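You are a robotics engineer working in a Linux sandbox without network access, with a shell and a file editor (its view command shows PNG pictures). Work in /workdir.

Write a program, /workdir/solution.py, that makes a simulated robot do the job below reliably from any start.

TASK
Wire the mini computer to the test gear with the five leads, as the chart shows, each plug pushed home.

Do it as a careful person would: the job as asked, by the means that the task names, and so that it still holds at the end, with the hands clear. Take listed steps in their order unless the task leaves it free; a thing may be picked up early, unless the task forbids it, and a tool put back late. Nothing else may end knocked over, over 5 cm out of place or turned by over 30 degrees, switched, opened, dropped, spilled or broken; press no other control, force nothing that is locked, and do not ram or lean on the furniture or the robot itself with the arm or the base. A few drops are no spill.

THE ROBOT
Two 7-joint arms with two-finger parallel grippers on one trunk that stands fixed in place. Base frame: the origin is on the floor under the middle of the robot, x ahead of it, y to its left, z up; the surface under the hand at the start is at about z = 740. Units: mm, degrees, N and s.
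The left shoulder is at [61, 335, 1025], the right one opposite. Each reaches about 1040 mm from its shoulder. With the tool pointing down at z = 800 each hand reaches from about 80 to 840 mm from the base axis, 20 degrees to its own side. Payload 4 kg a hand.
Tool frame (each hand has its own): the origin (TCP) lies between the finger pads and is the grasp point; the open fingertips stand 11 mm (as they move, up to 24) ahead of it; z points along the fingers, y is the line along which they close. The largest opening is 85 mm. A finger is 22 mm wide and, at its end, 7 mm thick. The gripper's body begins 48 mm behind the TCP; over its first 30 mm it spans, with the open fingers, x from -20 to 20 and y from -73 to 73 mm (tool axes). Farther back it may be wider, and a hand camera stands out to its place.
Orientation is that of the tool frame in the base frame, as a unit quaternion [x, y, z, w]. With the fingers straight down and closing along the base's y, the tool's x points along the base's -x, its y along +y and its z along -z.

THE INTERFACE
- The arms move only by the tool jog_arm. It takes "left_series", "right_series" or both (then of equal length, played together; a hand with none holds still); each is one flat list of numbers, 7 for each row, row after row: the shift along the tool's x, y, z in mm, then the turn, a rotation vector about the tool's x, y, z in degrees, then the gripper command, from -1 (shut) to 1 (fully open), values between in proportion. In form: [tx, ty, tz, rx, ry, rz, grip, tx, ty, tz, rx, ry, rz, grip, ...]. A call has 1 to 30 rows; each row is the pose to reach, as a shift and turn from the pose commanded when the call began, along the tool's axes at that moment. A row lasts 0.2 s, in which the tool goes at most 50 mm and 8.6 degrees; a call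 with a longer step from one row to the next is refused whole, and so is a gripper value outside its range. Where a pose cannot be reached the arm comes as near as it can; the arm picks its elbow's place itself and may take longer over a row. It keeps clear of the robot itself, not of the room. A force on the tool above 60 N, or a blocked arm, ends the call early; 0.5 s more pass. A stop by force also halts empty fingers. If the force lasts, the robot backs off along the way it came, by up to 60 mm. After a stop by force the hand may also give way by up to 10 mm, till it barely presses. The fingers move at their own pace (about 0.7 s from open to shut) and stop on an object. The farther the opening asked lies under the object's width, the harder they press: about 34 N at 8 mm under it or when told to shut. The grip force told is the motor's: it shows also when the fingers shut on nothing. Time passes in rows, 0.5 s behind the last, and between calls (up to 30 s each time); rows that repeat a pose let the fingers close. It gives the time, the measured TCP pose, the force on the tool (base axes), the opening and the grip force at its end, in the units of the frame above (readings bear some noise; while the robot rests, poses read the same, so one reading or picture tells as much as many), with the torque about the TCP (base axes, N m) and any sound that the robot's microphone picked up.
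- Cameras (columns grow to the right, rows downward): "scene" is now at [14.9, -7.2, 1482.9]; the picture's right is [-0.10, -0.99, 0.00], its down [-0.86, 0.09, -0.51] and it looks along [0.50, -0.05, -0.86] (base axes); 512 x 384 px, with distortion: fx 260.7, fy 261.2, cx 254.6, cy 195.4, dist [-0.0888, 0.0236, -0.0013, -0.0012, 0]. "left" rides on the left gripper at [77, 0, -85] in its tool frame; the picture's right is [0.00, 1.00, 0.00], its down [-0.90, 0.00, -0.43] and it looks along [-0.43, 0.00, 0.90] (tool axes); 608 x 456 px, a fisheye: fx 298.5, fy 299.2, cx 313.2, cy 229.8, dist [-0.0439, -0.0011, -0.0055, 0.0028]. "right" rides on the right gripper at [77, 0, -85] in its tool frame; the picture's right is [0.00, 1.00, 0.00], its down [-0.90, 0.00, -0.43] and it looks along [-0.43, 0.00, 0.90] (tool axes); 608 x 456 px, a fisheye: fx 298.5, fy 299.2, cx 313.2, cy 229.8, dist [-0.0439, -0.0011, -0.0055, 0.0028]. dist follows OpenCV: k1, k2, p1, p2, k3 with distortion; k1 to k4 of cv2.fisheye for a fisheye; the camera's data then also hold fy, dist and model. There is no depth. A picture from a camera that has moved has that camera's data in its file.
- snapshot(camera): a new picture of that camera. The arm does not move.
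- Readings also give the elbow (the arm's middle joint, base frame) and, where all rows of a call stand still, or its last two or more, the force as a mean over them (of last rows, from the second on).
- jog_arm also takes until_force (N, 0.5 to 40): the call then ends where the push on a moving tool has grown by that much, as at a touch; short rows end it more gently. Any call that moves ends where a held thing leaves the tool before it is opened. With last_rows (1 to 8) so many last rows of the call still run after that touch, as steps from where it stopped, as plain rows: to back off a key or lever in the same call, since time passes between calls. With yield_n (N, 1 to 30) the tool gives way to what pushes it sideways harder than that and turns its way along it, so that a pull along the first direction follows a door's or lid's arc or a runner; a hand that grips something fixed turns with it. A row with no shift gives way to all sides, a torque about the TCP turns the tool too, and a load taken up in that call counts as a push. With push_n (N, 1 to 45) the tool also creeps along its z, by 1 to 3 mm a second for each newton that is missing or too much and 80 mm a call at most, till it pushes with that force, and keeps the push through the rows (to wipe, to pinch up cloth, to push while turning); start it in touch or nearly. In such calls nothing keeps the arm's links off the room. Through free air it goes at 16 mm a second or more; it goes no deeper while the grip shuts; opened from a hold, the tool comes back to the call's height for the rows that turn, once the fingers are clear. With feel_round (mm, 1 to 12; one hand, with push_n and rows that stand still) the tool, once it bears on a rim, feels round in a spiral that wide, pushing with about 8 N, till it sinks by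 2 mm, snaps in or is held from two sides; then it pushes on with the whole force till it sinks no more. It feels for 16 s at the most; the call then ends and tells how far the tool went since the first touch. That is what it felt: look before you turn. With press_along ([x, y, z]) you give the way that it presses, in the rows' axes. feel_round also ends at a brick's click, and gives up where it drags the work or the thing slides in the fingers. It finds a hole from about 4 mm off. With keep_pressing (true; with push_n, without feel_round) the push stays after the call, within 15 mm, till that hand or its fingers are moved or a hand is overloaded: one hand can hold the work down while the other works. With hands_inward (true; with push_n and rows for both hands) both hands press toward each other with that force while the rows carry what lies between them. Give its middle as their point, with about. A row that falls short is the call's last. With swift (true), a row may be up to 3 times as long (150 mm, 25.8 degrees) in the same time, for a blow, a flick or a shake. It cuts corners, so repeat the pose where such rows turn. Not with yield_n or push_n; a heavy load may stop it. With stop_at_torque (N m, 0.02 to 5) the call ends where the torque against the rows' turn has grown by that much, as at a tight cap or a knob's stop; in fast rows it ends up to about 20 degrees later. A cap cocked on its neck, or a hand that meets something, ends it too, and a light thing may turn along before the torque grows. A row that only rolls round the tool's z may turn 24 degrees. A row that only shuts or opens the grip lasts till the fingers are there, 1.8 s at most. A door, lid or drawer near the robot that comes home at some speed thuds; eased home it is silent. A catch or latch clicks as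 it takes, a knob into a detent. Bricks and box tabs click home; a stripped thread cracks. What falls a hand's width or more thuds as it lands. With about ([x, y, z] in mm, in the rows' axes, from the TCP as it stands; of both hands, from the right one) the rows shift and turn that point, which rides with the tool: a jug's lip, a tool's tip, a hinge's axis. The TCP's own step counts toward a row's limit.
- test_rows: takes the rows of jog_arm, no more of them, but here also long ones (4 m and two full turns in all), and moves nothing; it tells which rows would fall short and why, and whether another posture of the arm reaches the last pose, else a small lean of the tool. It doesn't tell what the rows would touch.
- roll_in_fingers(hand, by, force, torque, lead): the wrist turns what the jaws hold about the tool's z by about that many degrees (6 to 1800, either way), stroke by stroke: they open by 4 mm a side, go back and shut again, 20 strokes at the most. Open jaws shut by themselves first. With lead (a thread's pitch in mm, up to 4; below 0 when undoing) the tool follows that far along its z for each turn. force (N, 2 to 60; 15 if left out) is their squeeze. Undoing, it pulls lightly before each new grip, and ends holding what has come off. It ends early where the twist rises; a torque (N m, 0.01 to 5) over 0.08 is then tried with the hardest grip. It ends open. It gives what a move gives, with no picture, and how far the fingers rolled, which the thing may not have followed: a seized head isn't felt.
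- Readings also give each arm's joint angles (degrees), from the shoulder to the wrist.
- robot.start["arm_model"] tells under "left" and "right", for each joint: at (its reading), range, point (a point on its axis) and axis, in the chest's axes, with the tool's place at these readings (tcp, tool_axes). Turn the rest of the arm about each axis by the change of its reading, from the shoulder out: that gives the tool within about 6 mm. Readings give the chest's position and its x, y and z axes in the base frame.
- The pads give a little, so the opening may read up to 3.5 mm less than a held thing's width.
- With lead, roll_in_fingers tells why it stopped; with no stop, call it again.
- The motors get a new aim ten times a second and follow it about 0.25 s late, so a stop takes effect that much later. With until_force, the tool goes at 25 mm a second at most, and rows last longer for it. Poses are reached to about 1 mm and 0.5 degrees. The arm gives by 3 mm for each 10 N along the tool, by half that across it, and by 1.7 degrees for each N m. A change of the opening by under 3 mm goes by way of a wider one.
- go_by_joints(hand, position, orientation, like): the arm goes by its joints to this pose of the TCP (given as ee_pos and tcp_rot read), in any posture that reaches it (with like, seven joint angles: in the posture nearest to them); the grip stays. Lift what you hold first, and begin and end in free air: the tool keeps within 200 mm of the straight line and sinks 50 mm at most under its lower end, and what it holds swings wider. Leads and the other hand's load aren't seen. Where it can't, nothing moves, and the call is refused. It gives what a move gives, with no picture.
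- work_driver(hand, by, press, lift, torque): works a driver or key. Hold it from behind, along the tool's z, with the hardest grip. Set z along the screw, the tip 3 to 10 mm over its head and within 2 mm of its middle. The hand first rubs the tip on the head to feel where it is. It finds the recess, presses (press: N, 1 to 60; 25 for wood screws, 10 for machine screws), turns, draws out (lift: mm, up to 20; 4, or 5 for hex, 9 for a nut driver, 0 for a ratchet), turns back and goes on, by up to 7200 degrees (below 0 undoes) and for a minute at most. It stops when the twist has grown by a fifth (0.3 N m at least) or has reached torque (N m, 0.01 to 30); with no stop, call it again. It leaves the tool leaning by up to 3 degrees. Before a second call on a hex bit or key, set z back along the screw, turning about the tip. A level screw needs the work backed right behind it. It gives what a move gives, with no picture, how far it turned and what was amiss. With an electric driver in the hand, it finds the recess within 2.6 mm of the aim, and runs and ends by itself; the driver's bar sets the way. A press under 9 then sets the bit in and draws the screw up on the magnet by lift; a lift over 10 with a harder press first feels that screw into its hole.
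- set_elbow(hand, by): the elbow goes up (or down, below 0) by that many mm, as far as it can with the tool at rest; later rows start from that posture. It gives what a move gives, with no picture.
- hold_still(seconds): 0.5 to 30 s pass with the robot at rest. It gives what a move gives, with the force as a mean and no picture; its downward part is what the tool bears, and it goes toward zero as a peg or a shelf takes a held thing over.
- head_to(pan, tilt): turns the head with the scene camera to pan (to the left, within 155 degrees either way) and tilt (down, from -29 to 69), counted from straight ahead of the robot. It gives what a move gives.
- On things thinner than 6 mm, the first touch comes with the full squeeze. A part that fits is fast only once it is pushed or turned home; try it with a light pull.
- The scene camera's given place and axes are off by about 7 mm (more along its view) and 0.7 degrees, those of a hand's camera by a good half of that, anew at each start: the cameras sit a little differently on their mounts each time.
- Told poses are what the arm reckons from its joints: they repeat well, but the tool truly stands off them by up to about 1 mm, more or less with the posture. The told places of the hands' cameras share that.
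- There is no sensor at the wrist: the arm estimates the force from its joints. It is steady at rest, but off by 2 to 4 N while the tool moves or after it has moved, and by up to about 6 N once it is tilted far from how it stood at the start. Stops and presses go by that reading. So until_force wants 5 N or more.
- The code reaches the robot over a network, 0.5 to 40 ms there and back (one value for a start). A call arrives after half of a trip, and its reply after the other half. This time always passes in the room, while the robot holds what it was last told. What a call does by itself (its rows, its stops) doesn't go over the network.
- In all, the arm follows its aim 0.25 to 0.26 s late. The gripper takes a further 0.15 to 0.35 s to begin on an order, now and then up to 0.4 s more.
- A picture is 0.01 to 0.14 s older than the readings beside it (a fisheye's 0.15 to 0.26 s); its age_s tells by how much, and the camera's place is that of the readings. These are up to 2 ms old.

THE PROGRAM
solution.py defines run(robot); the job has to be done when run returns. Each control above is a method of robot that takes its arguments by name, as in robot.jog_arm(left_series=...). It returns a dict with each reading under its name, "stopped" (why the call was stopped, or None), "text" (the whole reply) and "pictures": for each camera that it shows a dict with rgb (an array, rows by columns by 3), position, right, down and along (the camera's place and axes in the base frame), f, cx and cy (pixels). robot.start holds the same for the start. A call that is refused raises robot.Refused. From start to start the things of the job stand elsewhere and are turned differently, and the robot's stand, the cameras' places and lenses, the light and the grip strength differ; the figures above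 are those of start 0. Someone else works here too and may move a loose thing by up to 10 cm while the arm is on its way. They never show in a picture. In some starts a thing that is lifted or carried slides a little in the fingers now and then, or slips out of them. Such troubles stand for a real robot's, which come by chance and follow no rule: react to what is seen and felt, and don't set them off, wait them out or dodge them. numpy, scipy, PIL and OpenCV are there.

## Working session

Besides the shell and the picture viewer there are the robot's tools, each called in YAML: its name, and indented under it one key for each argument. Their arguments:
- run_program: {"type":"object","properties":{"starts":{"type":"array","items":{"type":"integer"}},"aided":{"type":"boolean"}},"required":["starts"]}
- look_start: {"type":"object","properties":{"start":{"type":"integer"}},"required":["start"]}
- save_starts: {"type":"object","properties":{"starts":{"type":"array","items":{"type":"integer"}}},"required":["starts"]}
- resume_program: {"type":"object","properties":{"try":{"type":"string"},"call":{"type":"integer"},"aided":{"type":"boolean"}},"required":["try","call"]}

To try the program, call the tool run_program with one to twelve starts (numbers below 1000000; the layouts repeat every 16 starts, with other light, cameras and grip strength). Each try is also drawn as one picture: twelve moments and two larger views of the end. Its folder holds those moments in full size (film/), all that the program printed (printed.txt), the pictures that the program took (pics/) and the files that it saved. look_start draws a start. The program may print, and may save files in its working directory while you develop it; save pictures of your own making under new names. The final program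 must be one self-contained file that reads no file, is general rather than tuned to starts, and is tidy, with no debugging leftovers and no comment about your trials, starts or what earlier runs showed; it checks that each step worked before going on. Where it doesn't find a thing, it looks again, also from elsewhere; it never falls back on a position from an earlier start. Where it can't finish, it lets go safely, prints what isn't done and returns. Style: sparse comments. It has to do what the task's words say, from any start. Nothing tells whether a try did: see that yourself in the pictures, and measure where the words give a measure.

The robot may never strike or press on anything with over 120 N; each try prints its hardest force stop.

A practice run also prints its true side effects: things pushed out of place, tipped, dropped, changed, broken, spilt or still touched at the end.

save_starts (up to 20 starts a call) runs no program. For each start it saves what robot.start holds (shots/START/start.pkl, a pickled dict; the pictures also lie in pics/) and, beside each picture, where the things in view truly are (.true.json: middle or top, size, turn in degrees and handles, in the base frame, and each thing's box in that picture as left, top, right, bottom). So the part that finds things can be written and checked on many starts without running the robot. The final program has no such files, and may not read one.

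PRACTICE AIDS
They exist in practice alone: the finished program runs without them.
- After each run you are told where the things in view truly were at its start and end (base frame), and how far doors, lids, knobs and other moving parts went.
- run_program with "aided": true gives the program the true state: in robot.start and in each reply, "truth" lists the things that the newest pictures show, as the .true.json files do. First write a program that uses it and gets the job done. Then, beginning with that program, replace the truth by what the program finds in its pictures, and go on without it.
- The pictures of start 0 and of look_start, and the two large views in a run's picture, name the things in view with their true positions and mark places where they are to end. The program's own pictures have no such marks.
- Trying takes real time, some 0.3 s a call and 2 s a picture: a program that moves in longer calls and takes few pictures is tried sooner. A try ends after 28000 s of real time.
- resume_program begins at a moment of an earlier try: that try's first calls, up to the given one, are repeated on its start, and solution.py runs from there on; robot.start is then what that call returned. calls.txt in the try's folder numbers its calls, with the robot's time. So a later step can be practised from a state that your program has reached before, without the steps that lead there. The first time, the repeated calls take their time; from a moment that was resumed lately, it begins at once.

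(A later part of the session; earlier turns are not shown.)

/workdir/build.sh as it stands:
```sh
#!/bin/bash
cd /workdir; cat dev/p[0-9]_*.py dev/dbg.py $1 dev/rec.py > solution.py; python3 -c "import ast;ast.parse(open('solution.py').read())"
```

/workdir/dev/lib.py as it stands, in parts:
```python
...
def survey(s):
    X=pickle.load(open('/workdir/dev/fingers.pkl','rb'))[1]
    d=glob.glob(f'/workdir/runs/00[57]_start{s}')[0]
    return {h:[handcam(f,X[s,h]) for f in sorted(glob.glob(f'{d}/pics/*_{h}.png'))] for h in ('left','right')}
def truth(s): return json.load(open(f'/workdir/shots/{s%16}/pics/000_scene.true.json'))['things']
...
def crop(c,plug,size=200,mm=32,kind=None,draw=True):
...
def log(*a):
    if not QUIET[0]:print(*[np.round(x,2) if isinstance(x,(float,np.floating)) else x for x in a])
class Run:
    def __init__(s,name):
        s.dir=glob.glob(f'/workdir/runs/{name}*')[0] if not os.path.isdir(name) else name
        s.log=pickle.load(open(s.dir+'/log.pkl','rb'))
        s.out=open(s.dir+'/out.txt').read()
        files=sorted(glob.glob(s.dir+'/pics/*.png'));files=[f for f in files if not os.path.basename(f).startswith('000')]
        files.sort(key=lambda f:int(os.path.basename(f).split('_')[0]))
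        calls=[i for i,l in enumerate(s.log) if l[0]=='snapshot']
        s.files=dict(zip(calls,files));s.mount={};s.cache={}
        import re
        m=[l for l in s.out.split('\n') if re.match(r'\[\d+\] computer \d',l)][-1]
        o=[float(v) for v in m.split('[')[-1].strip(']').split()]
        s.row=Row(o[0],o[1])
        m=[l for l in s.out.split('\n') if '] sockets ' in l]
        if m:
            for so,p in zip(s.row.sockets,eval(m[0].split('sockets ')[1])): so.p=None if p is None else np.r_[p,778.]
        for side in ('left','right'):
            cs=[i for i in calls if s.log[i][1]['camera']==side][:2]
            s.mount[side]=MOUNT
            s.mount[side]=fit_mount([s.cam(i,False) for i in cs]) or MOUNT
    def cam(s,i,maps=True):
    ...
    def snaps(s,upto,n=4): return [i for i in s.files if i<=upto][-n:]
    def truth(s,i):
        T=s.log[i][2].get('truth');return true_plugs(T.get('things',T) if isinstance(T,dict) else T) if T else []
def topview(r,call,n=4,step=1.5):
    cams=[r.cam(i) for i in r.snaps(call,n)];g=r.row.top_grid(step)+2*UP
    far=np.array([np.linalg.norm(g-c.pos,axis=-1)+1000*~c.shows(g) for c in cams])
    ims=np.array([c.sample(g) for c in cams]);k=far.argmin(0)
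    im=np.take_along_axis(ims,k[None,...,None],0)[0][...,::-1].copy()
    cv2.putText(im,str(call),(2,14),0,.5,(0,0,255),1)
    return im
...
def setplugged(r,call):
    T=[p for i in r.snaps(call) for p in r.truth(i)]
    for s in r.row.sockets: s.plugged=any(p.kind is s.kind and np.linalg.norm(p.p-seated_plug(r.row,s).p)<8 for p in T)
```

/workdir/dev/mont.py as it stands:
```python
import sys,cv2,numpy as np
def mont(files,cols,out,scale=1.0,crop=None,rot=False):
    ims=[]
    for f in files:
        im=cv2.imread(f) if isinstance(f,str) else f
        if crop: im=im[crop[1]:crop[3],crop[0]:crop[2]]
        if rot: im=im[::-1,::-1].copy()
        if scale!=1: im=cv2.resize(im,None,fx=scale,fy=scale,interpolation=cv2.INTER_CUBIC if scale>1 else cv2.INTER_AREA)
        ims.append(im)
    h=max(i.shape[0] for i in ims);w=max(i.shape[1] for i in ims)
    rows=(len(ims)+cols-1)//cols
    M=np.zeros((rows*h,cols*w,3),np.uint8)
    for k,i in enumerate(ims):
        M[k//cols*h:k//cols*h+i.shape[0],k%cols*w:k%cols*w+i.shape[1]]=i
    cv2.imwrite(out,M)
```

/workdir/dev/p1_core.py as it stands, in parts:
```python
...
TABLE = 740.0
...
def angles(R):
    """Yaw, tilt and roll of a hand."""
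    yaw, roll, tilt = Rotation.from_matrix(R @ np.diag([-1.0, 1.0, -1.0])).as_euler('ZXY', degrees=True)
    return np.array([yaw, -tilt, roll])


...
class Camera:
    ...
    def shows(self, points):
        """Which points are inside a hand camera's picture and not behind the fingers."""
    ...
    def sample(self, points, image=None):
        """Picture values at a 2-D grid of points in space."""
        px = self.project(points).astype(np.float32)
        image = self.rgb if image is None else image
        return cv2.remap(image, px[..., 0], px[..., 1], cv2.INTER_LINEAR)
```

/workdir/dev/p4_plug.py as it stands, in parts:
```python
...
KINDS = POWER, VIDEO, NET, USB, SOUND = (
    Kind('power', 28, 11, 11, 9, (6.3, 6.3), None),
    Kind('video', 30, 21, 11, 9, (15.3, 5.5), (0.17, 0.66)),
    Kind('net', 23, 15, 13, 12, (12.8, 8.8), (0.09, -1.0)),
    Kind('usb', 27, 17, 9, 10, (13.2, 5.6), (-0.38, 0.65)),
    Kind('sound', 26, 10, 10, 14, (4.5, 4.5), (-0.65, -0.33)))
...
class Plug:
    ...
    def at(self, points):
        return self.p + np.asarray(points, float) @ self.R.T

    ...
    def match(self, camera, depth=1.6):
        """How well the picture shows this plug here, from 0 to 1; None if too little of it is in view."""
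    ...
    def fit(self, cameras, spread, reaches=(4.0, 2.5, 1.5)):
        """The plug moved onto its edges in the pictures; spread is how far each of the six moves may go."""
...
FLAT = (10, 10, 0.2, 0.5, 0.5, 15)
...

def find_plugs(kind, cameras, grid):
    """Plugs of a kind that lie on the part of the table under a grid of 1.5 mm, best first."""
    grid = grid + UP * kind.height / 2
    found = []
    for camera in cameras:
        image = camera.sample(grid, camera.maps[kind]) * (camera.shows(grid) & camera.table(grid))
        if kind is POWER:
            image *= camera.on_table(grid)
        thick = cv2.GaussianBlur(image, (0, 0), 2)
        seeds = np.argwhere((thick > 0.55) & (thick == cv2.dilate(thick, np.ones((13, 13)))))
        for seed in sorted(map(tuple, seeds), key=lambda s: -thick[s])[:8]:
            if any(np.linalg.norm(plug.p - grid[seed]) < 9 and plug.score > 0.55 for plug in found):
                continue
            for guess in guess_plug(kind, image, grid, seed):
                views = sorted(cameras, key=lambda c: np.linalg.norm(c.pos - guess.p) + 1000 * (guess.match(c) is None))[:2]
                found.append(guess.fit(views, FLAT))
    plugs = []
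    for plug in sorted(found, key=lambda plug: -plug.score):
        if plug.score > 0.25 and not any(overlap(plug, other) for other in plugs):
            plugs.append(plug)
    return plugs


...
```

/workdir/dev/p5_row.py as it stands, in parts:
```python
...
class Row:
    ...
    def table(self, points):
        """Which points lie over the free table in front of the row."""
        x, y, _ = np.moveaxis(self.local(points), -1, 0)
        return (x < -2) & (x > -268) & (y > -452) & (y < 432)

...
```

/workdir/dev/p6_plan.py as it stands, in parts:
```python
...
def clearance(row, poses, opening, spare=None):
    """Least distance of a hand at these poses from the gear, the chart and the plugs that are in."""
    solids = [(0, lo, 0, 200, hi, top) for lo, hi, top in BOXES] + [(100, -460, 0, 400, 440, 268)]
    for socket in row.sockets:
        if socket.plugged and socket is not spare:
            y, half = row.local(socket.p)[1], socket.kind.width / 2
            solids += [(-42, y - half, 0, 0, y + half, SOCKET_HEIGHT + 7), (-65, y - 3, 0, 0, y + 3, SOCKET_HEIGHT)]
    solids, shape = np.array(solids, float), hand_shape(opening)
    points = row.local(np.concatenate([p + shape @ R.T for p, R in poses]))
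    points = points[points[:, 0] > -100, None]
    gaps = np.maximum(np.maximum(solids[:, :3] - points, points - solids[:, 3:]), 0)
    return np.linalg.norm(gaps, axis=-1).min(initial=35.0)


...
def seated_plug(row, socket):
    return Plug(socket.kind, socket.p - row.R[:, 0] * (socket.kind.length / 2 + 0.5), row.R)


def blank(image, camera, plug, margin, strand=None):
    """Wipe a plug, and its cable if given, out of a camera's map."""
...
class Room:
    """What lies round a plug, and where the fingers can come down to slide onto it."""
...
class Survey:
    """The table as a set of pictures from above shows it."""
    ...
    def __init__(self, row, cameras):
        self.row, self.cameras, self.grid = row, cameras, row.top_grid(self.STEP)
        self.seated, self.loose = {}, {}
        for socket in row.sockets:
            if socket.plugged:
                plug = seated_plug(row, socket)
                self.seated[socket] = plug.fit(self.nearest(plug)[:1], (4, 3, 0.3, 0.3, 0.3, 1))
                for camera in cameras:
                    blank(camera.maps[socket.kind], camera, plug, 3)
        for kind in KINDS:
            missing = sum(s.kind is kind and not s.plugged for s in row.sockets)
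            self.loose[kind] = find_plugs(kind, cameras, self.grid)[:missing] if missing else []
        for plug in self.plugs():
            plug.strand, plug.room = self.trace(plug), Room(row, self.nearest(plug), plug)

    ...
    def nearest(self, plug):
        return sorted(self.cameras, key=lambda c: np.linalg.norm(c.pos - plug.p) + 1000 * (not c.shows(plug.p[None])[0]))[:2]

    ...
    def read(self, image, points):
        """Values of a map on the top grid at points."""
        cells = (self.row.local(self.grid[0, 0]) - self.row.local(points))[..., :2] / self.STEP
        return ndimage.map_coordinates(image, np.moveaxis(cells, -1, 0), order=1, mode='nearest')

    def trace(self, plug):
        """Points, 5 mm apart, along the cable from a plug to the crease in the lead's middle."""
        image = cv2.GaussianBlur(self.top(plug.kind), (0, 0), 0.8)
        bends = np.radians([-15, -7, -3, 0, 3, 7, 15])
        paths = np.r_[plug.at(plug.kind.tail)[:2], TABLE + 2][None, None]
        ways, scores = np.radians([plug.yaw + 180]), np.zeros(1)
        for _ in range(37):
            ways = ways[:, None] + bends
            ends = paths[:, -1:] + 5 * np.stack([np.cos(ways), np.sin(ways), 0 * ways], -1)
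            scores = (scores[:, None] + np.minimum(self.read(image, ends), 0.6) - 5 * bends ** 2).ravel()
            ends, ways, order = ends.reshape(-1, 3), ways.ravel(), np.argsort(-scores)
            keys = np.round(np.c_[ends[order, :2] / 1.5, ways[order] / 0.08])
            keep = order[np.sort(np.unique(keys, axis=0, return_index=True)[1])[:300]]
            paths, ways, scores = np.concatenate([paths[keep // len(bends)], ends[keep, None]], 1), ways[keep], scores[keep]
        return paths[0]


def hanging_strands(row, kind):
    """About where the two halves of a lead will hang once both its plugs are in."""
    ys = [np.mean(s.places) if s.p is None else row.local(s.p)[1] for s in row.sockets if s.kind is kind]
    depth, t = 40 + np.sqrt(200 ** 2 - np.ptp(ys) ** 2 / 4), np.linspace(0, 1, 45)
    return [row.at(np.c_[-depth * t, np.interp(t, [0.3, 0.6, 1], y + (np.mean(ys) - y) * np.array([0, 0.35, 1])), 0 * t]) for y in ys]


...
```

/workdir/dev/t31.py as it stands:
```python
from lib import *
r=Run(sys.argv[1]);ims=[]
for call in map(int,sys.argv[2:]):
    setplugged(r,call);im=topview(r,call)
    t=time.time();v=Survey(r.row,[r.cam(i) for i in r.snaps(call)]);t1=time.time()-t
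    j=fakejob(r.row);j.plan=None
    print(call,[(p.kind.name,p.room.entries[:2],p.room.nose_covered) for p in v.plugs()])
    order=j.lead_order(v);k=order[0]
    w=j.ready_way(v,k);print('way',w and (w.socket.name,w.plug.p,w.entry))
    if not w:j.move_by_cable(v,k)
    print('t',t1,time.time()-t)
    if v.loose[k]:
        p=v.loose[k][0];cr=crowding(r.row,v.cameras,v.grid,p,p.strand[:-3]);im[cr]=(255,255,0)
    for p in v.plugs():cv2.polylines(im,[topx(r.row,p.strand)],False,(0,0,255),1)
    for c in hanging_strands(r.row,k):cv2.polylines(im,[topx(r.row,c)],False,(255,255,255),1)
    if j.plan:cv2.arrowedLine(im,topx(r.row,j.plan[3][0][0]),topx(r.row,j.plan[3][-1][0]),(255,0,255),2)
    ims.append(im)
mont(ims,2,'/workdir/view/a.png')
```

View /workdir/view/a.png

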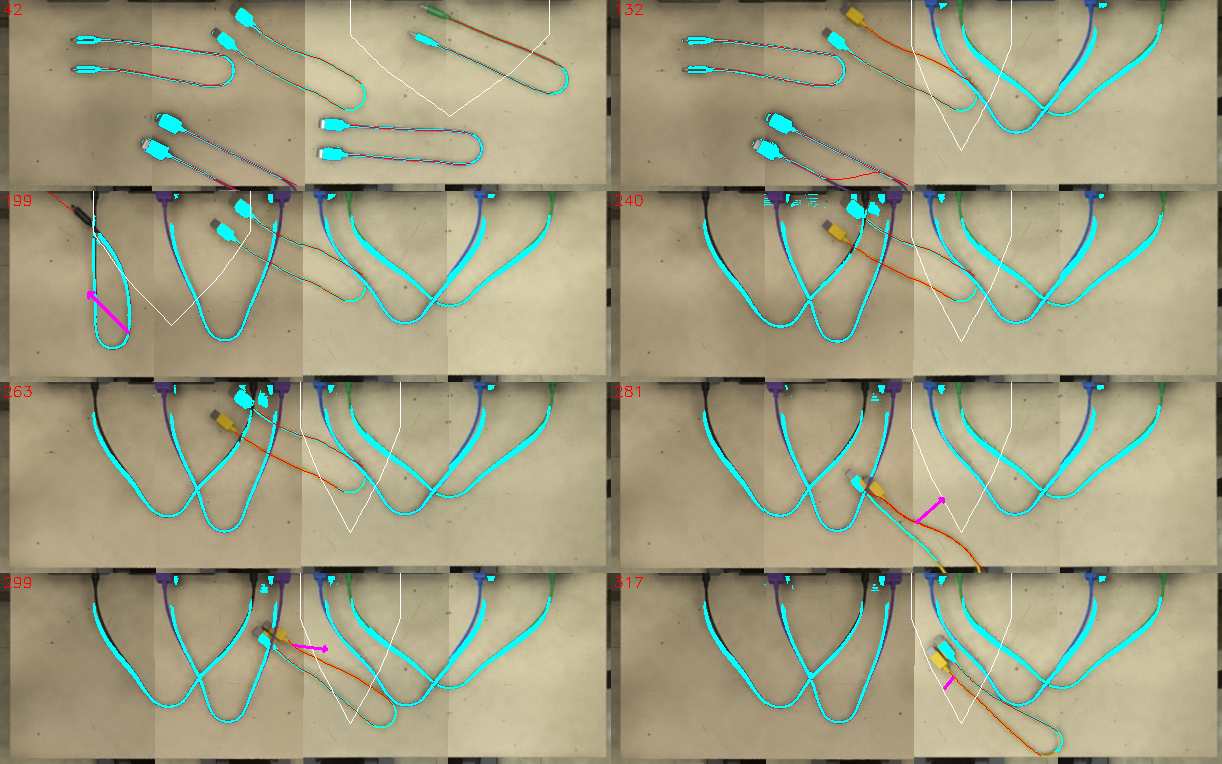

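```bash
cd /workdir/dev && cat > t30.py <<'EOF'
from lib import *
r=Run('011');setplugged(r,42);v=Survey(r.row,[r.cam(i) for i in r.snaps(42)])
p=v.loose[NET][1];kind=NET;print(p.p,p.yaw,[(q.p,q.yaw) for q in r.truth(r.snaps(42)[0]) if q.kind is NET])
ims=[]
for c in v.nearest(p):
    ims.append(crop(c,p,300,30))
    b=np.max([blank(c.maps[k].copy(),c,p,2,p.at([kind.tail, kind.tail - [22, 0, 0]])) for k in KINDS],0);c.maps[NET]=b
    ims.append(crop(c,p,300,30)[:,300:])
cv2.imwrite('/workdir/view/a.png',np.vstack([np.hstack(ims[:2]),np.hstack(ims[2:])]))
EOF
python3 t30.py
```

```text
[421.02  92.71 746.44] 52.24551988758532 [(array([423.28,  93.79, 746.  ]), 52.0), (array([457.28,  66.79, 746.  ]), 52.0)]
```

View /workdir/view/a.png

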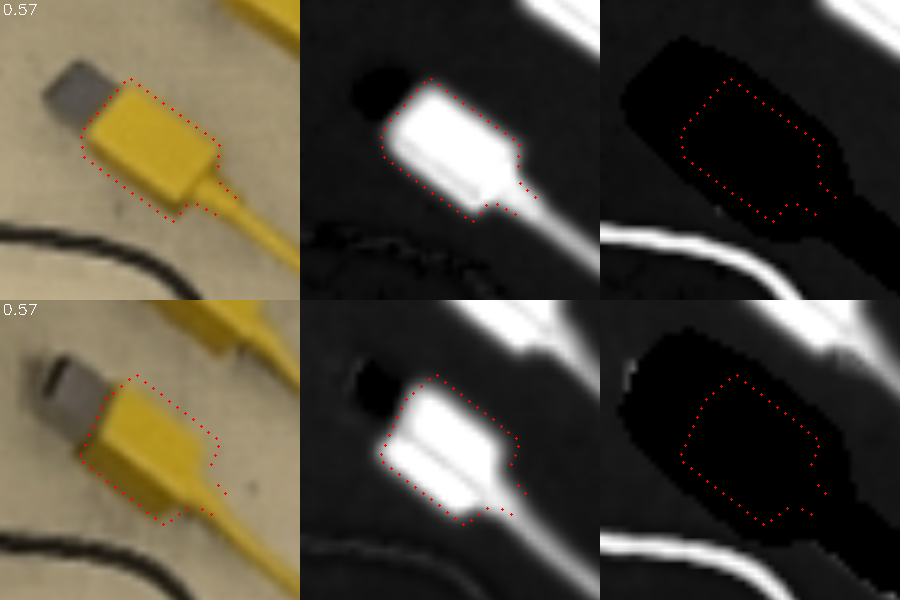

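```bash
cd /workdir/dev && python3 - <<'EOF'
s=open('p6_plan.py').read()
i=s.index('    def trace(self, plug)');j=s.index('def hanging_strands')
s=s[:i].rstrip()+'\n\n\n'+s[j:]
s=s.replace("plug.strand, plug.room = self.trace(plug), Room(row, self.nearest(plug), plug)","plug.strand, plug.room = follow(plug, self.nearest(plug), 37)[0], Room(row, self.nearest(plug), plug)")
s=s.replace("""                for camera in cameras:
                    blank(camera.maps[socket.kind], camera, plug, 3)
""","""                for camera in cameras:
                    blank(camera.maps[socket.kind], camera, plug, 3)
                    blank(camera.maps[POWER], camera, plug, 3)
""")
s=s.replace("""        for socket in row.sockets:
            if socket.plugged:
                plug = seated_plug(row, socket)
                self.seated[socket] = plug.fit(self.nearest(plug)[:1], (4, 3, 0.3, 0.3, 0.3, 1))
                for camera in cameras:
                    blank(camera.maps[socket.kind], camera, plug, 3)
                    blank(camera.maps[POWER], camera, plug, 3)
""","""        for socket in row.sockets:
            if socket.plugged:
                plug = seated_plug(row, socket)
                self.seated[socket] = plug.fit(self.nearest(plug)[:1], (4, 3, 0.3, 0.3, 0.3, 1))
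        for socket in self.seated:
            for camera in cameras:
                for kind in (socket.kind, POWER):
                    blank(camera.maps[kind], camera, seated_plug(row, socket), 3)
""")
open('p6_plan.py','w').write(s)
s=open('p4_plug.py').read()
s=s.replace('''def find_plugs(kind''','''def follow(plug, cameras, steps):
    """Points, 5 mm apart, along the cable behind a lying plug, and how clearly the pictures show it."""
    bends = np.radians([-15, -7, -3, 0, 3, 7, 15])
    paths = np.r_[plug.at(plug.kind.tail)[:2], TABLE + 2][None, None]
    ways, scores = np.radians([plug.yaw + 180]), np.zeros(1)
    for _ in range(steps):
        ways = ways[:, None] + bends
        ends = paths[:, -1:] + 5 * np.stack([np.cos(ways), np.sin(ways), 0 * ways], -1)
        seen = np.max([c.sample(ends, c.maps[plug.kind]) * c.shows(ends) for c in cameras], 0)
        scores = (scores[:, None] + np.where(cameras[0].table(ends), np.minimum(seen, 0.7), 0.2) - 5 * bends ** 2).ravel()
        ends, ways, order = ends.reshape(-1, 3), ways.ravel(), np.argsort(-scores)
        keys = np.round(np.c_[ends[order, :2] / 1.5, ways[order] / 0.08])
        keep = order[np.sort(np.unique(keys, axis=0, return_index=True)[1])[:200]]
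        paths, ways, scores = np.concatenate([paths[keep // len(bends)], ends[keep, None]], 1), ways[keep], scores[keep]
    return paths[0], scores[0] / steps


def find_plugs(kind''')
s=s.replace("""                found.append(guess.fit(views, FLAT))
""","""                found.append(guess.fit(views, FLAT))
                found[-1].score *= np.clip(0.25 + 1.7 * follow(found[-1], views, 8)[1], 0.4, 1)
""")
open('p4_plug.py','w').write(s)
EOF
python3 t31.py 011 42 199 281 | cut -c1-200; cd ..; ./build.sh
```

```text
42 [('power', [(4.5, 0), (3.0, 0)], np.False_), ('power', [(4.5, 0), (3.0, 0)], np.False_), ('video', [(4.5, 0), (3.0, 0)], np.False_), ('video', [(4.5, 0), (3.0, 0)], np.False_), ('net', [(4.5, 0), (
 order ['sound', 'usb', 'net', 'video', 'power'] 3.0
way ('computer SOUND', array([ 424.53, -205.15,  744.91]), 0)
t 2.3905320167541504 2.523289680480957
199 [('power', [(4.5, 8), (3.0, 8)], np.False_), ('net', [(4.5, 0), (3.0, 0)], np.False_), ('net', [(4.5, 0), (3.0, 0)], np.False_)]
 order ['net', 'power'] 0.0
way None
SWING power left 27.07 [380.4  254.34 742.  ] 28.05 to [375.1  279.41 742.  ] 12 (array([426.97, 343.58, 745.5 ]), 60)
t 1.370225191116333 5.409143447875977
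281 [('net', [], np.True_), ('net', [], np.False_)]
 order ['net'] 0
way None
SWING net left 25.97 [300.74  13.57 742.  ] 46.68 to [350.7  -41.75 742.  ] -25 (array([379.37, -31.36, 746.5 ]), 19)
t 0.9253807067871094 7.123015880584717
```

run_program:
  starts: [0,1,2,3,4,5]
  aided: true

```text
start 0: the program ran to its end; ended at 442 s after 284 calls; force stops 0; side effects: none; picture: runs/013_start0/film.png
truly, at the start (base frame, mm): black power lead middle [391.0, 178.0, 742.0]; black power plug middle [381.0, 303.0, 745.0], turned 1.0 degrees; black power plug middle [425.0, 304.0, 745.0], turned 1.0 degrees; purple video lead middle [223.0, 74.0, 742.0]; purple video plug middle [261.0, 197.0, 745.0], turned -27.0 degrees; purple video plug middle [300.0, 177.0, 745.0], turned -27.0 degrees; yellow network lead middle [376.0, -27.0, 742.0]; yellow network plug middle [425.0, 96.0, 746.0], turned -38.0 degrees; yellow network plug middle [459.0, 69.0, 746.0], turned -38.0 degrees; blue data lead middle [265.0, -195.0, 742.0]; blue data plug middle [251.0, -68.0, 744.0], turned -4.0 degrees; blue data plug middle [295.0, -70.0, 744.0], turned -4.0 degrees; green sound lead middle [394.0, -329.0, 742.0]; green sound plug middle [425.0, -202.0, 745.0], turned -23.0 degrees; green sound plug middle [466.0, -220.0, 745.0], turned -23.0 degrees; wiring chart middle [690.0, -105.0, 873.0], turned -90.0 degrees
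truly, at the end (base frame, mm): black power lead middle [358.0, 177.0, 761.0]; black power plug middle [469.0, 293.0, 779.0], turned -90.0 degrees; black power plug middle [469.0, 56.0, 778.0], turned -90.0 degrees; purple video lead middle [348.0, 96.0, 758.0]; purple video plug middle [468.0, 175.0, 778.0], turned -90.0 degrees; purple video plug middle [468.0, 18.0, 778.0], turned -90.0 degrees; yellow network lead middle [383.0, -134.0, 759.0]; yellow network plug middle [473.0, -20.0, 778.0], turned -90.0 degrees; yellow network plug middle [473.0, -169.0, 778.0], turned -90.0 degrees; blue data lead middle [369.0, -188.0, 761.0]; blue data plug middle [469.0, -58.0, 778.0], turned -90.0 degrees; blue data plug middle [469.0, -295.0, 778.0], turned -90.0 degrees; green sound lead middle [374.0, -246.0, 758.0]; green sound plug middle [473.0, -96.0, 778.0], turned -90.0 degrees; green sound plug middle [473.0, -392.0, 778.0], turned -90.0 degrees; brown mailer left inner wall middle [445.0, -638.0, 741.0], turned to 0.0 degrees (shut 90.0, open 0.0)
truly, parts that move: brown mailer left inner wall turns from 90 (shut) to 0 (open) degrees: 0 at the start, 0 to 0 on the way, 0 at the end
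done 10

start 1: the program ran to its end; ended at 503 s after 310 calls; force stops 0; side effects: none; picture: runs/013_start1/film.png
truly, at the start (base frame, mm): black power lead middle [371.0, 395.0, 744.0]; black power plug middle [348.0, 524.0, 745.0], turned -17.0 degrees; black power plug middle [390.0, 511.0, 745.0], turned -17.0 degrees; purple video lead middle [302.0, 177.0, 742.0]; purple video plug middle [318.0, 305.0, 745.0], turned -17.0 degrees; purple video plug middle [360.0, 292.0, 745.0], turned -17.0 degrees; yellow network lead middle [433.0, 104.0, 742.0]; yellow network plug middle [473.0, 228.0, 746.0], turned -28.0 degrees; yellow network plug middle [512.0, 207.0, 746.0], turned -28.0 degrees; blue data lead middle [283.0, -54.0, 742.0]; blue data plug middle [305.0, 72.0, 744.0], turned -20.0 degrees; blue data plug middle [347.0, 57.0, 744.0], turned -20.0 degrees; green sound lead middle [445.0, -250.0, 742.0]; green sound plug middle [447.0, -119.0, 745.0], turned -11.0 degrees; green sound plug middle [490.0, -127.0, 745.0], turned -11.0 degrees; wiring chart middle [740.0, 45.0, 873.0], turned -90.0 degrees
truly, at the end (base frame, mm): black power lead middle [409.0, 314.0, 762.0]; black power plug middle [519.0, 443.0, 778.0], turned -90.0 degrees; black power plug middle [519.0, 206.0, 778.0], turned -90.0 degrees; purple video lead middle [398.0, 248.0, 758.0]; purple video plug middle [518.0, 325.0, 778.0], turned -89.0 degrees; purple video plug middle [518.0, 168.0, 778.0], turned -90.0 degrees; yellow network lead middle [432.0, 16.0, 762.0]; yellow network plug middle [523.0, 130.0, 778.0], turned -90.0 degrees; yellow network plug middle [523.0, -19.0, 778.0], turned -90.0 degrees; blue data lead middle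 [418.0, -38.0, 763.0]; blue data plug middle [519.0, 92.0, 778.0], turned -90.0 degrees; blue data plug middle [519.0, -145.0, 778.0], turned -90.0 degrees; green sound lead middle [425.0, -94.0, 760.0]; green sound plug middle [522.0, 54.0, 778.0], turned -90.0 degrees; green sound plug middle [522.0, -242.0, 778.0], turned -90.0 degrees; brown mailer left inner wall middle [495.0, -488.0, 741.0], turned to 0.0 degrees (shut 90.0, open 0.0)
truly, parts that move: brown mailer left inner wall turns from 90 (shut) to 0 (open) degrees: 0 at the start, 0 to 0 on the way, 0 at the end; brown mailer left wall top turns from 90 (shut) to 0 (open) degrees: 0 at the start, 0 to 0 on the way, 0 at the end
done 10

start 2: the program ran to its end; ended at 943 s after 567 calls; force stops 0; side effects: none; picture: runs/013_start2/film.png
truly, at the start (base frame, mm): black power lead middle [414.0, 176.0, 742.0]; black power plug middle [349.0, 287.0, 745.0], turned 21.0 degrees; black power plug middle [390.0, 302.0, 745.0], turned 20.0 degrees; purple video lead middle [237.0, 100.0, 742.0]; purple video plug middle [250.0, 228.0, 745.0], turned -16.0 degrees; purple video plug middle [293.0, 216.0, 745.0], turned -16.0 degrees; yellow network lead middle [443.0, -75.0, 742.0]; yellow network plug middle [400.0, 55.0, 746.0], turned 9.0 degrees; yellow network plug middle [446.0, 48.0, 746.0], turned 14.0 degrees; blue data lead middle [352.0, -193.0, 743.0]; blue data plug middle [261.0, -103.0, 744.0], turned 37.0 degrees; blue data plug middle [296.0, -77.0, 744.0], turned 31.0 degrees; green sound lead middle [428.0, -266.0, 744.0]; green sound plug middle [410.0, -139.0, 745.0], turned -2.0 degrees; green sound plug middle [438.0, -135.0, 746.0], turned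 6.0 degrees; wiring chart middle [686.0, -59.0, 873.0], turned -90.0 degrees
truly, at the end (base frame, mm): black power lead middle [358.0, 223.0, 760.0]; black power plug middle [469.0, 343.0, 778.0], turned -90.0 degrees; black power plug middle [469.0, 106.0, 778.0], turned -90.0 degrees; purple video lead middle [354.0, 126.0, 758.0]; purple video plug middle [468.0, 225.0, 778.0], turned -90.0 degrees; purple video plug middle [468.0, 68.0, 778.0], turned -89.0 degrees; yellow network lead middle [335.0, -130.0, 753.0]; yellow network plug middle [473.0, -119.0, 779.0], turned -90.0 degrees; yellow network plug middle [356.0, 1.0, 747.0], turned -19.0 degrees; blue data lead middle [361.0, -141.0, 758.0]; blue data plug middle [469.0, -8.0, 778.0], turned -90.0 degrees; blue data plug middle [469.0, -245.0, 779.0], turned -90.0 degrees; green sound lead middle [371.0, -195.0, 762.0]; green sound plug middle [472.0, -46.0, 778.0], turned -90.0 degrees; green sound plug middle [473.0, -342.0, 778.0], turned -90.0 degrees; wiring chart middle [686.0, -59.0, 873.0], turned -90.0 degrees
truly, parts that move: brown mailer left inner wall turns from 90 (shut) to 0 (open) degrees: 0 at the start, 0 to 0 on the way, 0 at the end
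done 9

start 3: the program ran to its end; ended at 408 s after 248 calls; force stops 1, the hardest at 60 N; side effects: none; picture: runs/013_start3/film.png
truly, at the start (base frame, mm): black power lead middle [451.0, 282.0, 742.0]; black power plug middle [403.0, 394.0, 745.0], turned 27.0 degrees; black power plug middle [442.0, 413.0, 745.0], turned 27.0 degrees; purple video lead middle [309.0, 133.0, 742.0]; purple video plug middle [250.0, 247.0, 745.0], turned 18.0 degrees; purple video plug middle [292.0, 260.0, 745.0], turned 18.0 degrees; yellow network lead middle [448.0, -82.0, 742.0]; yellow network plug middle [396.0, 29.0, 746.0], turned 29.0 degrees; yellow network plug middle [434.0, 51.0, 746.0], turned 29.0 degrees; blue data lead middle [270.0, -203.0, 742.0]; blue data plug middle [272.0, -74.0, 744.0], turned -11.0 degrees; blue data plug middle [315.0, -83.0, 744.0], turned -11.0 degrees; green sound lead middle [324.0, -272.0, 742.0]; green sound plug middle [370.0, -149.0, 745.0], turned -30.0 degrees; green sound plug middle [408.0, -171.0, 745.0], turned -30.0 degrees; wiring chart middle [692.0, -74.0, 873.0], turned -89.0 degrees
truly, at the end (base frame, mm): black power lead middle [417.0, 208.0, 762.0]; black power plug middle [469.0, 343.0, 778.0], turned 90.0 degrees; black power plug middle [469.0, 106.0, 778.0], turned -91.0 degrees; purple video lead middle [362.0, 117.0, 763.0]; purple video plug middle [468.0, 224.0, 778.0], turned -88.0 degrees; purple video plug middle [468.0, 68.0, 778.0], turned -90.0 degrees; yellow network lead middle [427.0, -137.0, 749.0]; yellow network plug middle [401.0, -3.0, 746.0], turned 25.0 degrees; yellow network plug middle [472.0, -119.0, 778.0], turned -89.0 degrees; blue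 data lead middle [377.0, -143.0, 762.0]; blue data plug middle [469.0, -8.0, 778.0], turned -90.0 degrees; blue data plug middle [469.0, -245.0, 778.0], turned -90.0 degrees; green sound lead middle [377.0, -199.0, 758.0]; green sound plug middle [472.0, -46.0, 778.0], turned -89.0 degrees; green sound plug middle [472.0, -342.0, 778.0], turned -90.0 degrees; brown mailer left inner wall middle [445.0, -588.0, 741.0], turned to 0.0 degrees (shut 90.0, open 0.0)
truly, parts that move: brown mailer left inner wall turns from 90 (shut) to 0 (open) degrees: 0 at the start, 0 to 0 on the way, 0 at the end
done 9

start 4: the program ran to its end; ended at 612 s after 385 calls; force stops 0; side effects: none; picture: runs/013_start4/film.png
truly, at the start (base frame, mm): black power lead middle [443.0, 109.0, 744.0]; black power plug middle [423.0, 220.0, 745.0], turned 24.0 degrees; black power plug middle [463.0, 238.0, 745.0], turned 24.0 degrees; purple video lead middle [330.0, -13.0, 742.0]; purple video plug middle [249.0, 86.0, 745.0], turned 29.0 degrees; purple video plug middle [288.0, 108.0, 745.0], turned 29.0 degrees; yellow network lead middle [459.0, -123.0, 751.0]; yellow network plug middle [403.0, -20.0, 746.0], turned 36.0 degrees; yellow network plug middle [439.0, 7.0, 746.0], turned 38.0 degrees; blue data lead middle [366.0, -284.0, 742.0]; blue data plug middle [278.0, -191.0, 744.0], turned 34.0 degrees; blue data plug middle [314.0, -167.0, 744.0], turned 34.0 degrees; green sound lead middle [452.0, -221.0, 746.0]; green sound plug middle [431.0, -110.0, 745.0], turned 27.0 degrees; green sound plug middle [449.0, -88.0, 747.0], turned 25.0 degrees; wiring chart middle [690.0, -105.0, 873.0], turned -90.0 degrees
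truly, at the end (base frame, mm): black power lead middle [361.0, 187.0, 758.0]; black power plug middle [469.0, 293.0, 778.0], turned -90.0 degrees; black power plug middle [469.0, 56.0, 778.0], turned -90.0 degrees; purple video lead middle [348.0, 95.0, 757.0]; purple video plug middle [468.0, 175.0, 777.0], turned -90.0 degrees; purple video plug middle [468.0, 18.0, 778.0], turned -90.0 degrees; yellow network lead middle [386.0, -74.0, 753.0]; yellow network plug middle [473.0, -20.0, 778.0], turned -90.0 degrees; yellow network plug middle [474.0, 23.0, 747.0], turned -8.0 degrees; blue data lead middle [358.0, -182.0, 762.0]; blue data plug middle [468.0, -59.0, 778.0], turned -85.0 degrees; blue data plug middle [469.0, -295.0, 778.0], turned -91.0 degrees; green sound lead middle [375.0, -98.0, 754.0]; green sound plug middle [472.0, -96.0, 778.0], turned -90.0 degrees; green sound plug middle [460.0, 13.0, 745.0], turned -5.0 degrees; brown mailer left inner wall middle [445.0, -638.0, 741.0], turned to 0.0 degrees (shut 90.0, open 0.0)
truly, parts that move: brown mailer left inner wall turns from 90 (shut) to 0 (open) degrees: 0 at the start, 0 to 0 on the way, 0 at the end
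done 8

start 5: the program ran to its end; ended at 510 s after 318 calls; force stops 0; side effects: none; picture: runs/013_start5/film.png
truly, at the start (base frame, mm): black power lead middle [423.0, 168.0, 742.0]; black power plug middle [353.0, 276.0, 745.0], turned 23.0 degrees; black power plug middle [393.0, 293.0, 745.0], turned 23.0 degrees; purple video lead middle [273.0, 144.0, 742.0]; purple video plug middle [238.0, 268.0, 745.0], turned 6.0 degrees; purple video plug middle [282.0, 272.0, 745.0], turned 6.0 degrees; yellow network lead middle [326.0, -110.0, 743.0]; yellow network plug middle [340.0, 18.0, 746.0], turned -17.0 degrees; yellow network plug middle [382.0, 9.0, 746.0], turned -18.0 degrees; blue data lead middle [295.0, -174.0, 743.0]; blue data plug middle [240.0, -56.0, 744.0], turned 15.0 degrees; blue data plug middle [273.0, -52.0, 745.0], turned 22.0 degrees; green sound lead middle [389.0, -265.0, 744.0]; green sound plug middle [425.0, -140.0, 745.0], turned 165.0 degrees; green sound plug middle [463.0, -165.0, 745.0], turned 139.0 degrees; wiring chart middle [690.0, -73.0, 873.0], turned -90.0 degrees
truly, at the end (base frame, mm): black power lead middle [364.0, 219.0, 774.0]; black power plug middle [469.0, 343.0, 778.0], turned 90.0 degrees; black power plug middle [469.0, 106.0, 778.0], turned -90.0 degrees; purple video lead middle [350.0, 136.0, 760.0]; purple video plug middle [468.0, 225.0, 778.0], turned -89.0 degrees; purple video plug middle [468.0, 68.0, 778.0], turned -90.0 degrees; yellow network lead middle [403.0, -92.0, 765.0]; yellow network plug middle [472.0, 29.0, 778.0], turned -87.0 degrees; yellow network plug middle [473.0, -119.0, 778.0], turned -90.0 degrees; blue data lead middle [392.0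, -162.0, 761.0]; blue data plug middle [469.0, -8.0, 778.0], turned -88.0 degrees; blue data plug middle [469.0, -245.0, 778.0], turned -88.0 degrees; green sound lead middle [392.0, -190.0, 769.0]; green sound plug middle [472.0, -46.0, 778.0], turned 90.0 degrees; green sound plug middle [473.0, -342.0, 778.0], turned 90.0 degrees; brown mailer left inner wall middle [445.0, -588.0, 741.0], turned to 0.0 degrees (shut 90.0, open 0.0)
truly, parts that move: brown mailer left inner wall turns from 90 (shut) to 0 (open) degrees: 0 at the start, 0 to 0 on the way, 0 at the end
done 10
```

```bash
cd /workdir && cat > dev/ev.sh <<'EOF'
#!/bin/bash
# compact event log: ev.sh RUNDIR [from] [to]
python3 - "$@" <<'PY'
import sys,glob,re
d=glob.glob('/workdir/runs/'+sys.argv[1])[0];a=int(sys.argv[2]) if len(sys.argv)>2 else 0;b=int(sys.argv[3]) if len(sys.argv)>3 else 1e9
full=len(sys.argv)>2
for l in open(d+'/out.txt'):
    m=re.match(r'\[(\d+)\] (.*)',l)
    if not m or not a<=int(m[1])<=b:continue
    t=re.sub(r' +',' ',m[2]).replace('[ ','[').replace(' ]',']').replace("'it sank and bears again, or is held from two sides'",'sank').replace('first touch: ','')
    w=t.split()[0]
    if not full:
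        if w in('survey','seated','order','close','held','cable','posture','blue','mount','computer','test','bench','network','backup','sockets'):continue
        if w=='shut' and abs(float(t.split(')')[1].split()[1]))<1.2:continue
        if w=='carried' and 'True' in t and t.endswith('[]'):continue
        if w=='push' and 'snap' in t:continue
    elif w in('seated',) and len(sys.argv)<5:continue
    print(m[1],t[:230])
PY
EOF
chmod +x dev/ev.sh; for s in 0 1 2 3 4 5; do echo "== $s"; dev/ev.sh 013_start$s; done
```

```text
== 0
7 refused right 0 [-35.4 2.5 -24. 90.6 1.1 87. -169.] it found no way there; nothing moved
42 PLUG computer SOUND right [425. -205. 745.] 67
64 PLUG test speaker INPUT right [456. -214. 745.] -3
87 PLUG backup drive USB right [296. -71. 745.] 89
110 PLUG computer USB right [250. -68. 744.] 85
132 PLUG network switch TEST right [457. 65. 746.] 52
143 PLUG computer NET left [422. 92. 746.] 49
166 PLUG network switch TEST right [441. 44. 746.] 54
190 PLUG computer VIDEO left [298. 175. 745.] 64
215 PLUG test screen VIDEO left [260. 195. 746.] 75
238 PLUG computer POWER left [423. 302. 745.] 90
261 PLUG bench supply MINI left [362. 191. 745.] 40
== 1
7 refused right 0 [-37.5 3. -26.3 90.3 1.2 87.1 -168.9] it found no way there; nothing moved
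41 PLUG test speaker INPUT right [488. -131. 745.] 79
65 PLUG computer SOUND right [443. -129. 745.] 78
87 PLUG backup drive USB right [346. 57. 744.] 70
109 PLUG computer USB left [307. 71. 745.] 80
132 PLUG computer NET left [471. 227. 746.] 61
158 SWING net left 32.31 [492.3 179.2 742.] 58.27 to [458.3 192.7 742.] 12 (([469.3, 221.1, 746.5]), 68)
164  pinched 6.1
175 SWING net left 31.31 [486.4 169.9 742.] 60.51 to [454.3 182.4 742.] 12 (([468. , 220.5, 746.5]), 70)
181  pinched 1.9
182  drawn 1.9 [-1.3 -1.5 -0.3] []
193 PLUG network switch TEST left [465. 222. 746.] 73
219 PLUG computer VIDEO left [360. 293. 746.] 73
241 PLUG test screen VIDEO left [319. 303. 746.] 74
263 PLUG computer POWER left [389. 511. 746.] 74
286 PLUG bench supply MINI left [355. 396. 745.] 50
== 2
7 refused right 0 [-37.7 2.5 -26.4 90.6 1.2 86.8 -168.6] it found no way there; nothing moved
41 PLUG backup drive USB right [297. -79. 744.] 120
63 PLUG computer USB right [303. -164. 744.] 114
85 PLUG computer SOUND right [402. -114. 745.] 42
96  push [13.7 -2.1 0.5] [0.9 -1.4 -1.5] ['[11.1, -2.6, 0.7]', sank]
99  push [12.6 -2.1 1.2] [-1.9 -2.1 -1.1] ['[9.5, -2.0, -2.7]', sank]
113 SWING sound right 20.71 [403.8 -169.9 742.] 3.85 to [340.4 -258. 742.] -42 (([385.3, -284. , 745.]), -28)
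120  pinched 3.5
121  drawn 3.5 [2. -1.1 1.7] []
132 PLUG test speaker INPUT right [382. -292. 745.] -56
159 PLUG computer NET left [400. 51. 747.] 99
181 SWING net right 17.79 [329.9 -27. 742.] 35.99 to [303.7 -10.4 742.] 33 (([356.9, 123.2, 746.5]), 92)
185 refused right 0 [-36.1 2.7 -24.7 90.4 0.9 87. -168.8] it found no way there; nothing moved
195  pinched 2.9
196  drawn 2.9 [-1.4 -0.4 0.8] ['heard: pop']
207 POP
211 TOUCH computer NET 0.0 False
219 TOUCH computer USB 17.3 True
220  push [7.6 -1. -0.6] [-12.5 -6.6 3.1] []
227 TOUCH computer SOUND 9.9 True
228  push [11.3 -1.3 -0.6] [-15.3 -7.4 2.5] []
235 TOUCH backup drive USB 17.3 True
236  push [8.3 0.5 0.3] [-12.5 -3.1 3.3] []
244 TOUCH test speaker INPUT 9.9 True
245  push [11.7 0.7 -0.5] [-14.7 -0.8 0.8] []
257 SWING net right 21.05 [390.5 -6.7 742.] 47.27 to [321.8 -15.3 742.] 25 (([347.9, 81.7, 746.5]), 75)
264  pinched 2.9
265  drawn 2.9 [1. -1.9 0.1] []
276 SWING net right 23.31 [312.5 -33.2 742.] 67.79 to [295.5 -28.2 742.] 12 (([337.6, 83.6, 746.5]), 59)
282  pinched 3.2
283  drawn 3.2 [0.5 -1. -0.3] []
294 SWING net right 25.91 [275.9 -7.6 742.] 42.23 to [286.4 -14.3 742.] -7 (([375.2, 32.1, 746.5]), 22)
300  pinched 3.2
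301  drawn 3.2 [0.5 -0.8 0.5] []
312 SWING net right 16.85 [294.8 -40.8 742.] 68.82 to [250.8 -74.8 742.] 18 (([280.5, 51.5, 746.5]), 69)
318  pinched 2.4
319  drawn 2.4 [0.4 -0.9 0.4] []
330 PLUG computer VIDEO left [292. 214. 745.] 75
352 PLUG test screen VIDEO left [250. 226. 746.] 76
374 PLUG computer POWER left [389. 300. 745.] 110
398 PLUG bench supply MINI left [374. 183. 745.] 79
422 SWING net right 18.53 [248.9 -32.5 742.] 94.89 to [260.4 -123.6 742.] -7 (([273.8, -34.9, 746.5]), 74)
428  pinched 3.2
429  drawn 3.2 [1.3 -1.5 -0.7] []
440 SWING net right 20.42 [261.3 -113.2 742.] 89.61 to [292.3 -73.5 742.] -12 (([322.2, -0.1, 746.5]), 56)
446  pinched 3.2
447  drawn 3.2 [0. -0.3 0.2] []
458 SWING net right 20.31 [279.4 -142.9 742.] 76.61 to [289.8 -147.7 742.] -12 (([356.7, -15.7, 746.5]), 44)
464  pinched 2.9
465  drawn 2.9 [1.1 -1.1 -1.7] []
476 SWING net right 27.91 [279.1 -70.5 742.] 55.99 to [292.3 -77.5 742.] -7 (([343.1, -15.1, 746.5]), 53)
482  pinched 3.2
483  drawn 3.2 [0. -0.5 -1.4] []
494 PLUG network switch TEST right [341. -15. 746.] 54
516 PLUG computer NET left [313. 7. 746.] 88
523  shut (10, 0) 0 -2.2 [-5.2 0. 21.5]
534 PLUG computer NET left [315. 8. 747.] 87
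544  shut (10, 0) 0 -1.9 [-5. -0. 21.8]
555 SWING net right 30.31 [306. -41.9 742.] 81.88 to [337.6 -49. 742.] -12 (([356.7, -2.4, 746.5]), 72)
561  pinched 2.9
562  drawn 2.9 [0.2 -0.9 0.] []
== 3
7 refused right 0 [-36.1 2.4 -24.8 90.7 1.1 86.6 -168.8] it found no way there; nothing moved
41 PLUG test speaker INPUT right [406. -173. 745.] 60
65 PLUG computer SOUND right [354. -182. 745.] 58
88 PLUG backup drive USB right [314. -82. 745.] 79
110 PLUG computer USB right [272. -74. 745.] 79
132 PLUG network switch TEST right [434. 49. 746.] 117
154 PLUG computer VIDEO left [293. 260. 745.] 107
176 PLUG test screen VIDEO left [258. 216. 746.] 83
199 PLUG computer POWER left [442. 413. 745.] 116
210  carried True [-2.2 -0.7 0.2] ['stops so far: 1, the hardest at 60 N']
224 PLUG bench supply MINI left [384. 275. 745.] 83
232  carried True [-0.1 0.1 1.2] ['stops so far: 1, the hardest at 60 N']
== 4
7 refused right 0 [-32.2 2.6 -21. 90.5 1.3 87.2 -168.9] it found no way there; nothing moved
50 SWING power left 32.91 [437.3 188.9 742.] 109.53 to [416.8 191.2 742.] 7 (([400.2, 219.8, 745.5]), 121)
58  pinched 6.1
70 SWING power left 27.91 [433.6 139.7 742.] 64.84 to [419.1 141.8 742.] 7 (([400.3, 219. , 745.5]), 121)
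77  pinched 0.0
89 SWING power left 29.75 [440.3 177.9 742.] 97.91 to [371. 176.4 742.] 25 (([339.7, 205.6, 745.5]), 139)
97  pinched 1.3
98  drawn 0.8 [0.8 -0.1 -0.7] []
109 PLUG bench supply MINI left [344. 208. 745.] 132
134 SWING power left 26.38 [425.2 230.7 742.] 22.17 to [391.2 170.1 742.] -25 (([433.8, 175.2, 745.5]), 10)
141  pinched 3.2
142  drawn 3.2 [0. -1.5 -0.3] []
153 PLUG computer POWER left [433. 170. 745.] 2
175 PLUG backup drive USB right [315. -166. 744.] 123
198 PLUG computer USB right [291. -216. 744.] 82
220 PLUG computer NET right [404. -21. 746.] 126
229  carried False [-0.2 -1.3 -1.4] ['the held thing left the tool']
229  FAILED
240 PLUG computer NET right [398. -18. 746.] 128
263 PLUG computer VIDEO left [289. 107. 746.] 119
286 PLUG test screen VIDEO left [252. 82. 745.] 96
308 PLUG computer SOUND right [427. -105. 745.] 83
330 SWING sound right -30.0 [335. -202. 742.] 17.16 to [340.5 -142. 742.] 0.0 None
336  pinched 2.4
337  drawn 2.4 [0.3 -0.4 0.3] []
348 SWING sound right -4.6 [410.6 -122.6 742.] 19.9 to [376.1 -62. 742.] 33 (([395.9, 11.2, 745.]), 107)
354  pinched 2.9
355  drawn 2.9 [0.1 -0.2 1.1] []
366 SWING sound right -30.0 [281. -106. 742.] 124.39 to [340.5 -166. 742.] 0.0 None
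372  pinched 3.2
373  drawn 3.2 [1.8 -0.7 -0.3] []
== 5
7 refused right 0 [-36.3 2.6 -24.7 90.4 0.9 87.1 -168.4] it found no way there; nothing moved
41 PLUG computer VIDEO left [282. 271. 745.] 96
63 PLUG test screen VIDEO left [238. 263. 745.] 88
85 PLUG computer POWER left [393. 292. 745.] 112
108 PLUG bench supply MINI left [359. 222. 745.] 105
131 PLUG backup drive USB right [273. -53. 745.] 111
153 PLUG computer USB right [251. -98. 744.] 87
175 PLUG network switch TEST right [371. -46. 747.] 82
185 PLUG computer NET right [327. -46. 747.] 89
207 SWING net right 5.59 [407.7 -45.6 742.] 68.41 to [327.7 -13.6 742.] 42 (([295.3, 60. , 746.5]), 113)
213  pinched 2.9
214  drawn 2.4 [5.1 -0.2 2.1] []
225 PLUG network switch TEST right [305. 80. 746.] 115
249 PLUG test speaker INPUT right [460. -169. 745.] 48
275 SWING sound left 29.78 [390.2 -219.3 742.] 86.43 to [408.9 -243.2 742.] -12 (([421.5, -203.2, 745.]), 71)
282  pinched 3.3
283  drawn 3.3 [-0.8 -0.7 0.6] []
294 PLUG computer SOUND right [427. -194. 745.] 65
```

```bash
cd /workdir/dev && ./ev.sh 013_start3 199 212; python3 - <<'EOF'
from lib import *
r=Run('013_start3')
for i in range(199,211):
    n,kw,q=r.log[i]
    if 'left_ee_pos' in q:print(i,n,list(kw),q['left_ee_pos'],angles(Rotation.from_quat(q['left_tcp_rot']).as_matrix()),q['left_wrist_force'],q['left_joint angles'],q['stopped'])
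mont([topview(r,i) for i in (41,132,154,247)],2,'/workdir/view/a.png')
r=Run('013_start4')
mont([topview(r,i) for i in (50,109,134,220,263,330,348,366,384)],2,'/workdir/view/b.png')
EOF
```

```text
199 survey t 321.7 power(442 413 116 0.68 [(4.5, 0)]) power(403 393 116 0.65 [(4.5, 0)]) net(402 -4 115 0.53 [(4.5, 8)])
199  order ['power', 'net'] 0.0
199 PLUG computer POWER left [442. 413. 745.] 116
202  close [443.2 413.1 745.5] 116.72 0.64 [(4.5, 0), (3.0, 0), (4.5, 8), (3.0, 8), (4.5, -8)] False TRUE d[-0.6 1.2 -0.5] 117 tilt90
207  shut (4, 7) 0 -0.1 [-2.3 0. 22.]
208  held [0.2 0.4 0.2] [0. 1.4 -0.9] 0.08 w 10.9 TRUE d[-1. -0. 1.6] 117 tilt91
210  carried True [-2.2 -0.7 0.2] ['stops so far: 1, the hardest at 60 N']
211  held [0.3 -0.5 0.3] [-0. 1.5 -0.2] 0.48 w 10.9 TRUE d[-0.6 -0.9 1.5] 0 tilt91
200 jog_arm ['left_series'] [377.6, 361.1, 960.0] [-0.    0.11  0.  ] [-2.0, -0.5, -0.4] [-62.4, 21.8, -73.0, 114.2, 23.9, 61.3, 158.6] None
201 jog_arm ['left_series'] [447.7, 410.9, 824.6] [116.04   3.88  13.12] [-0.6, -0.5, -0.4] [-29.7, 41.6, -28.4, 99.1, 20.5, 59.0, 56.8] None
203 jog_arm ['left_series'] [450.1, 410.0, 798.7] [116.62   4.53   7.52] [-0.9, 0.8, 1.1] [-27.1, 40.9, -25.6, 105.3, 24.5, 48.4, 51.3] stopped in row 3 (left hand): the force on the tool passed its limit at 60 N (the readings are from after the stop); the commanded pose is now the measured one
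204 jog_arm ['left_series'] [447.4, 410.1, 767.9] [116.97   3.99   6.89] [-0.7, 3.7, 3.5] [-26.2, 43.8, -23.6, 107.4, 26.5, 42.7, 49.4] None
205 jog_arm ['left_series'] [447.2, 410.4, 766.9] [116.72   3.98   6.9 ] [-1.3, 4.0, 2.9] [-26.3, 43.8, -23.7, 107.5, 26.6, 42.5, 49.6] None
206 jog_arm ['left_series'] [448.7, 412.2, 766.0] [117.27   3.75   6.85] [1.4, 6.8, 0.3] [-26.6, 44.1, -23.7, 107.2, 26.4, 42.5, 49.6] None
207 jog_arm ['left_series'] [448.7, 412.2, 766.0] [117.27   3.75   6.85] [1.4, 6.8, 0.4] [-26.6, 44.1, -23.7, 107.2, 26.4, 42.5, 49.6] None
209 jog_arm ['left_series'] [430.5, 102.4, 799.6] [-0.7   4.01 -0.21] [-1.7, 0.7, 0.7] [0.3, 47.0, -50.5, 110.0, 54.7, 46.9, 99.1] None
210 jog_arm ['left_series'] [436.8, 106.2, 800.1] [-0.22  3.9   0.24] [-2.2, -0.7, 0.2] [0.0, 47.2, -50.3, 109.0, 54.4, 47.8, 99.8] None
```

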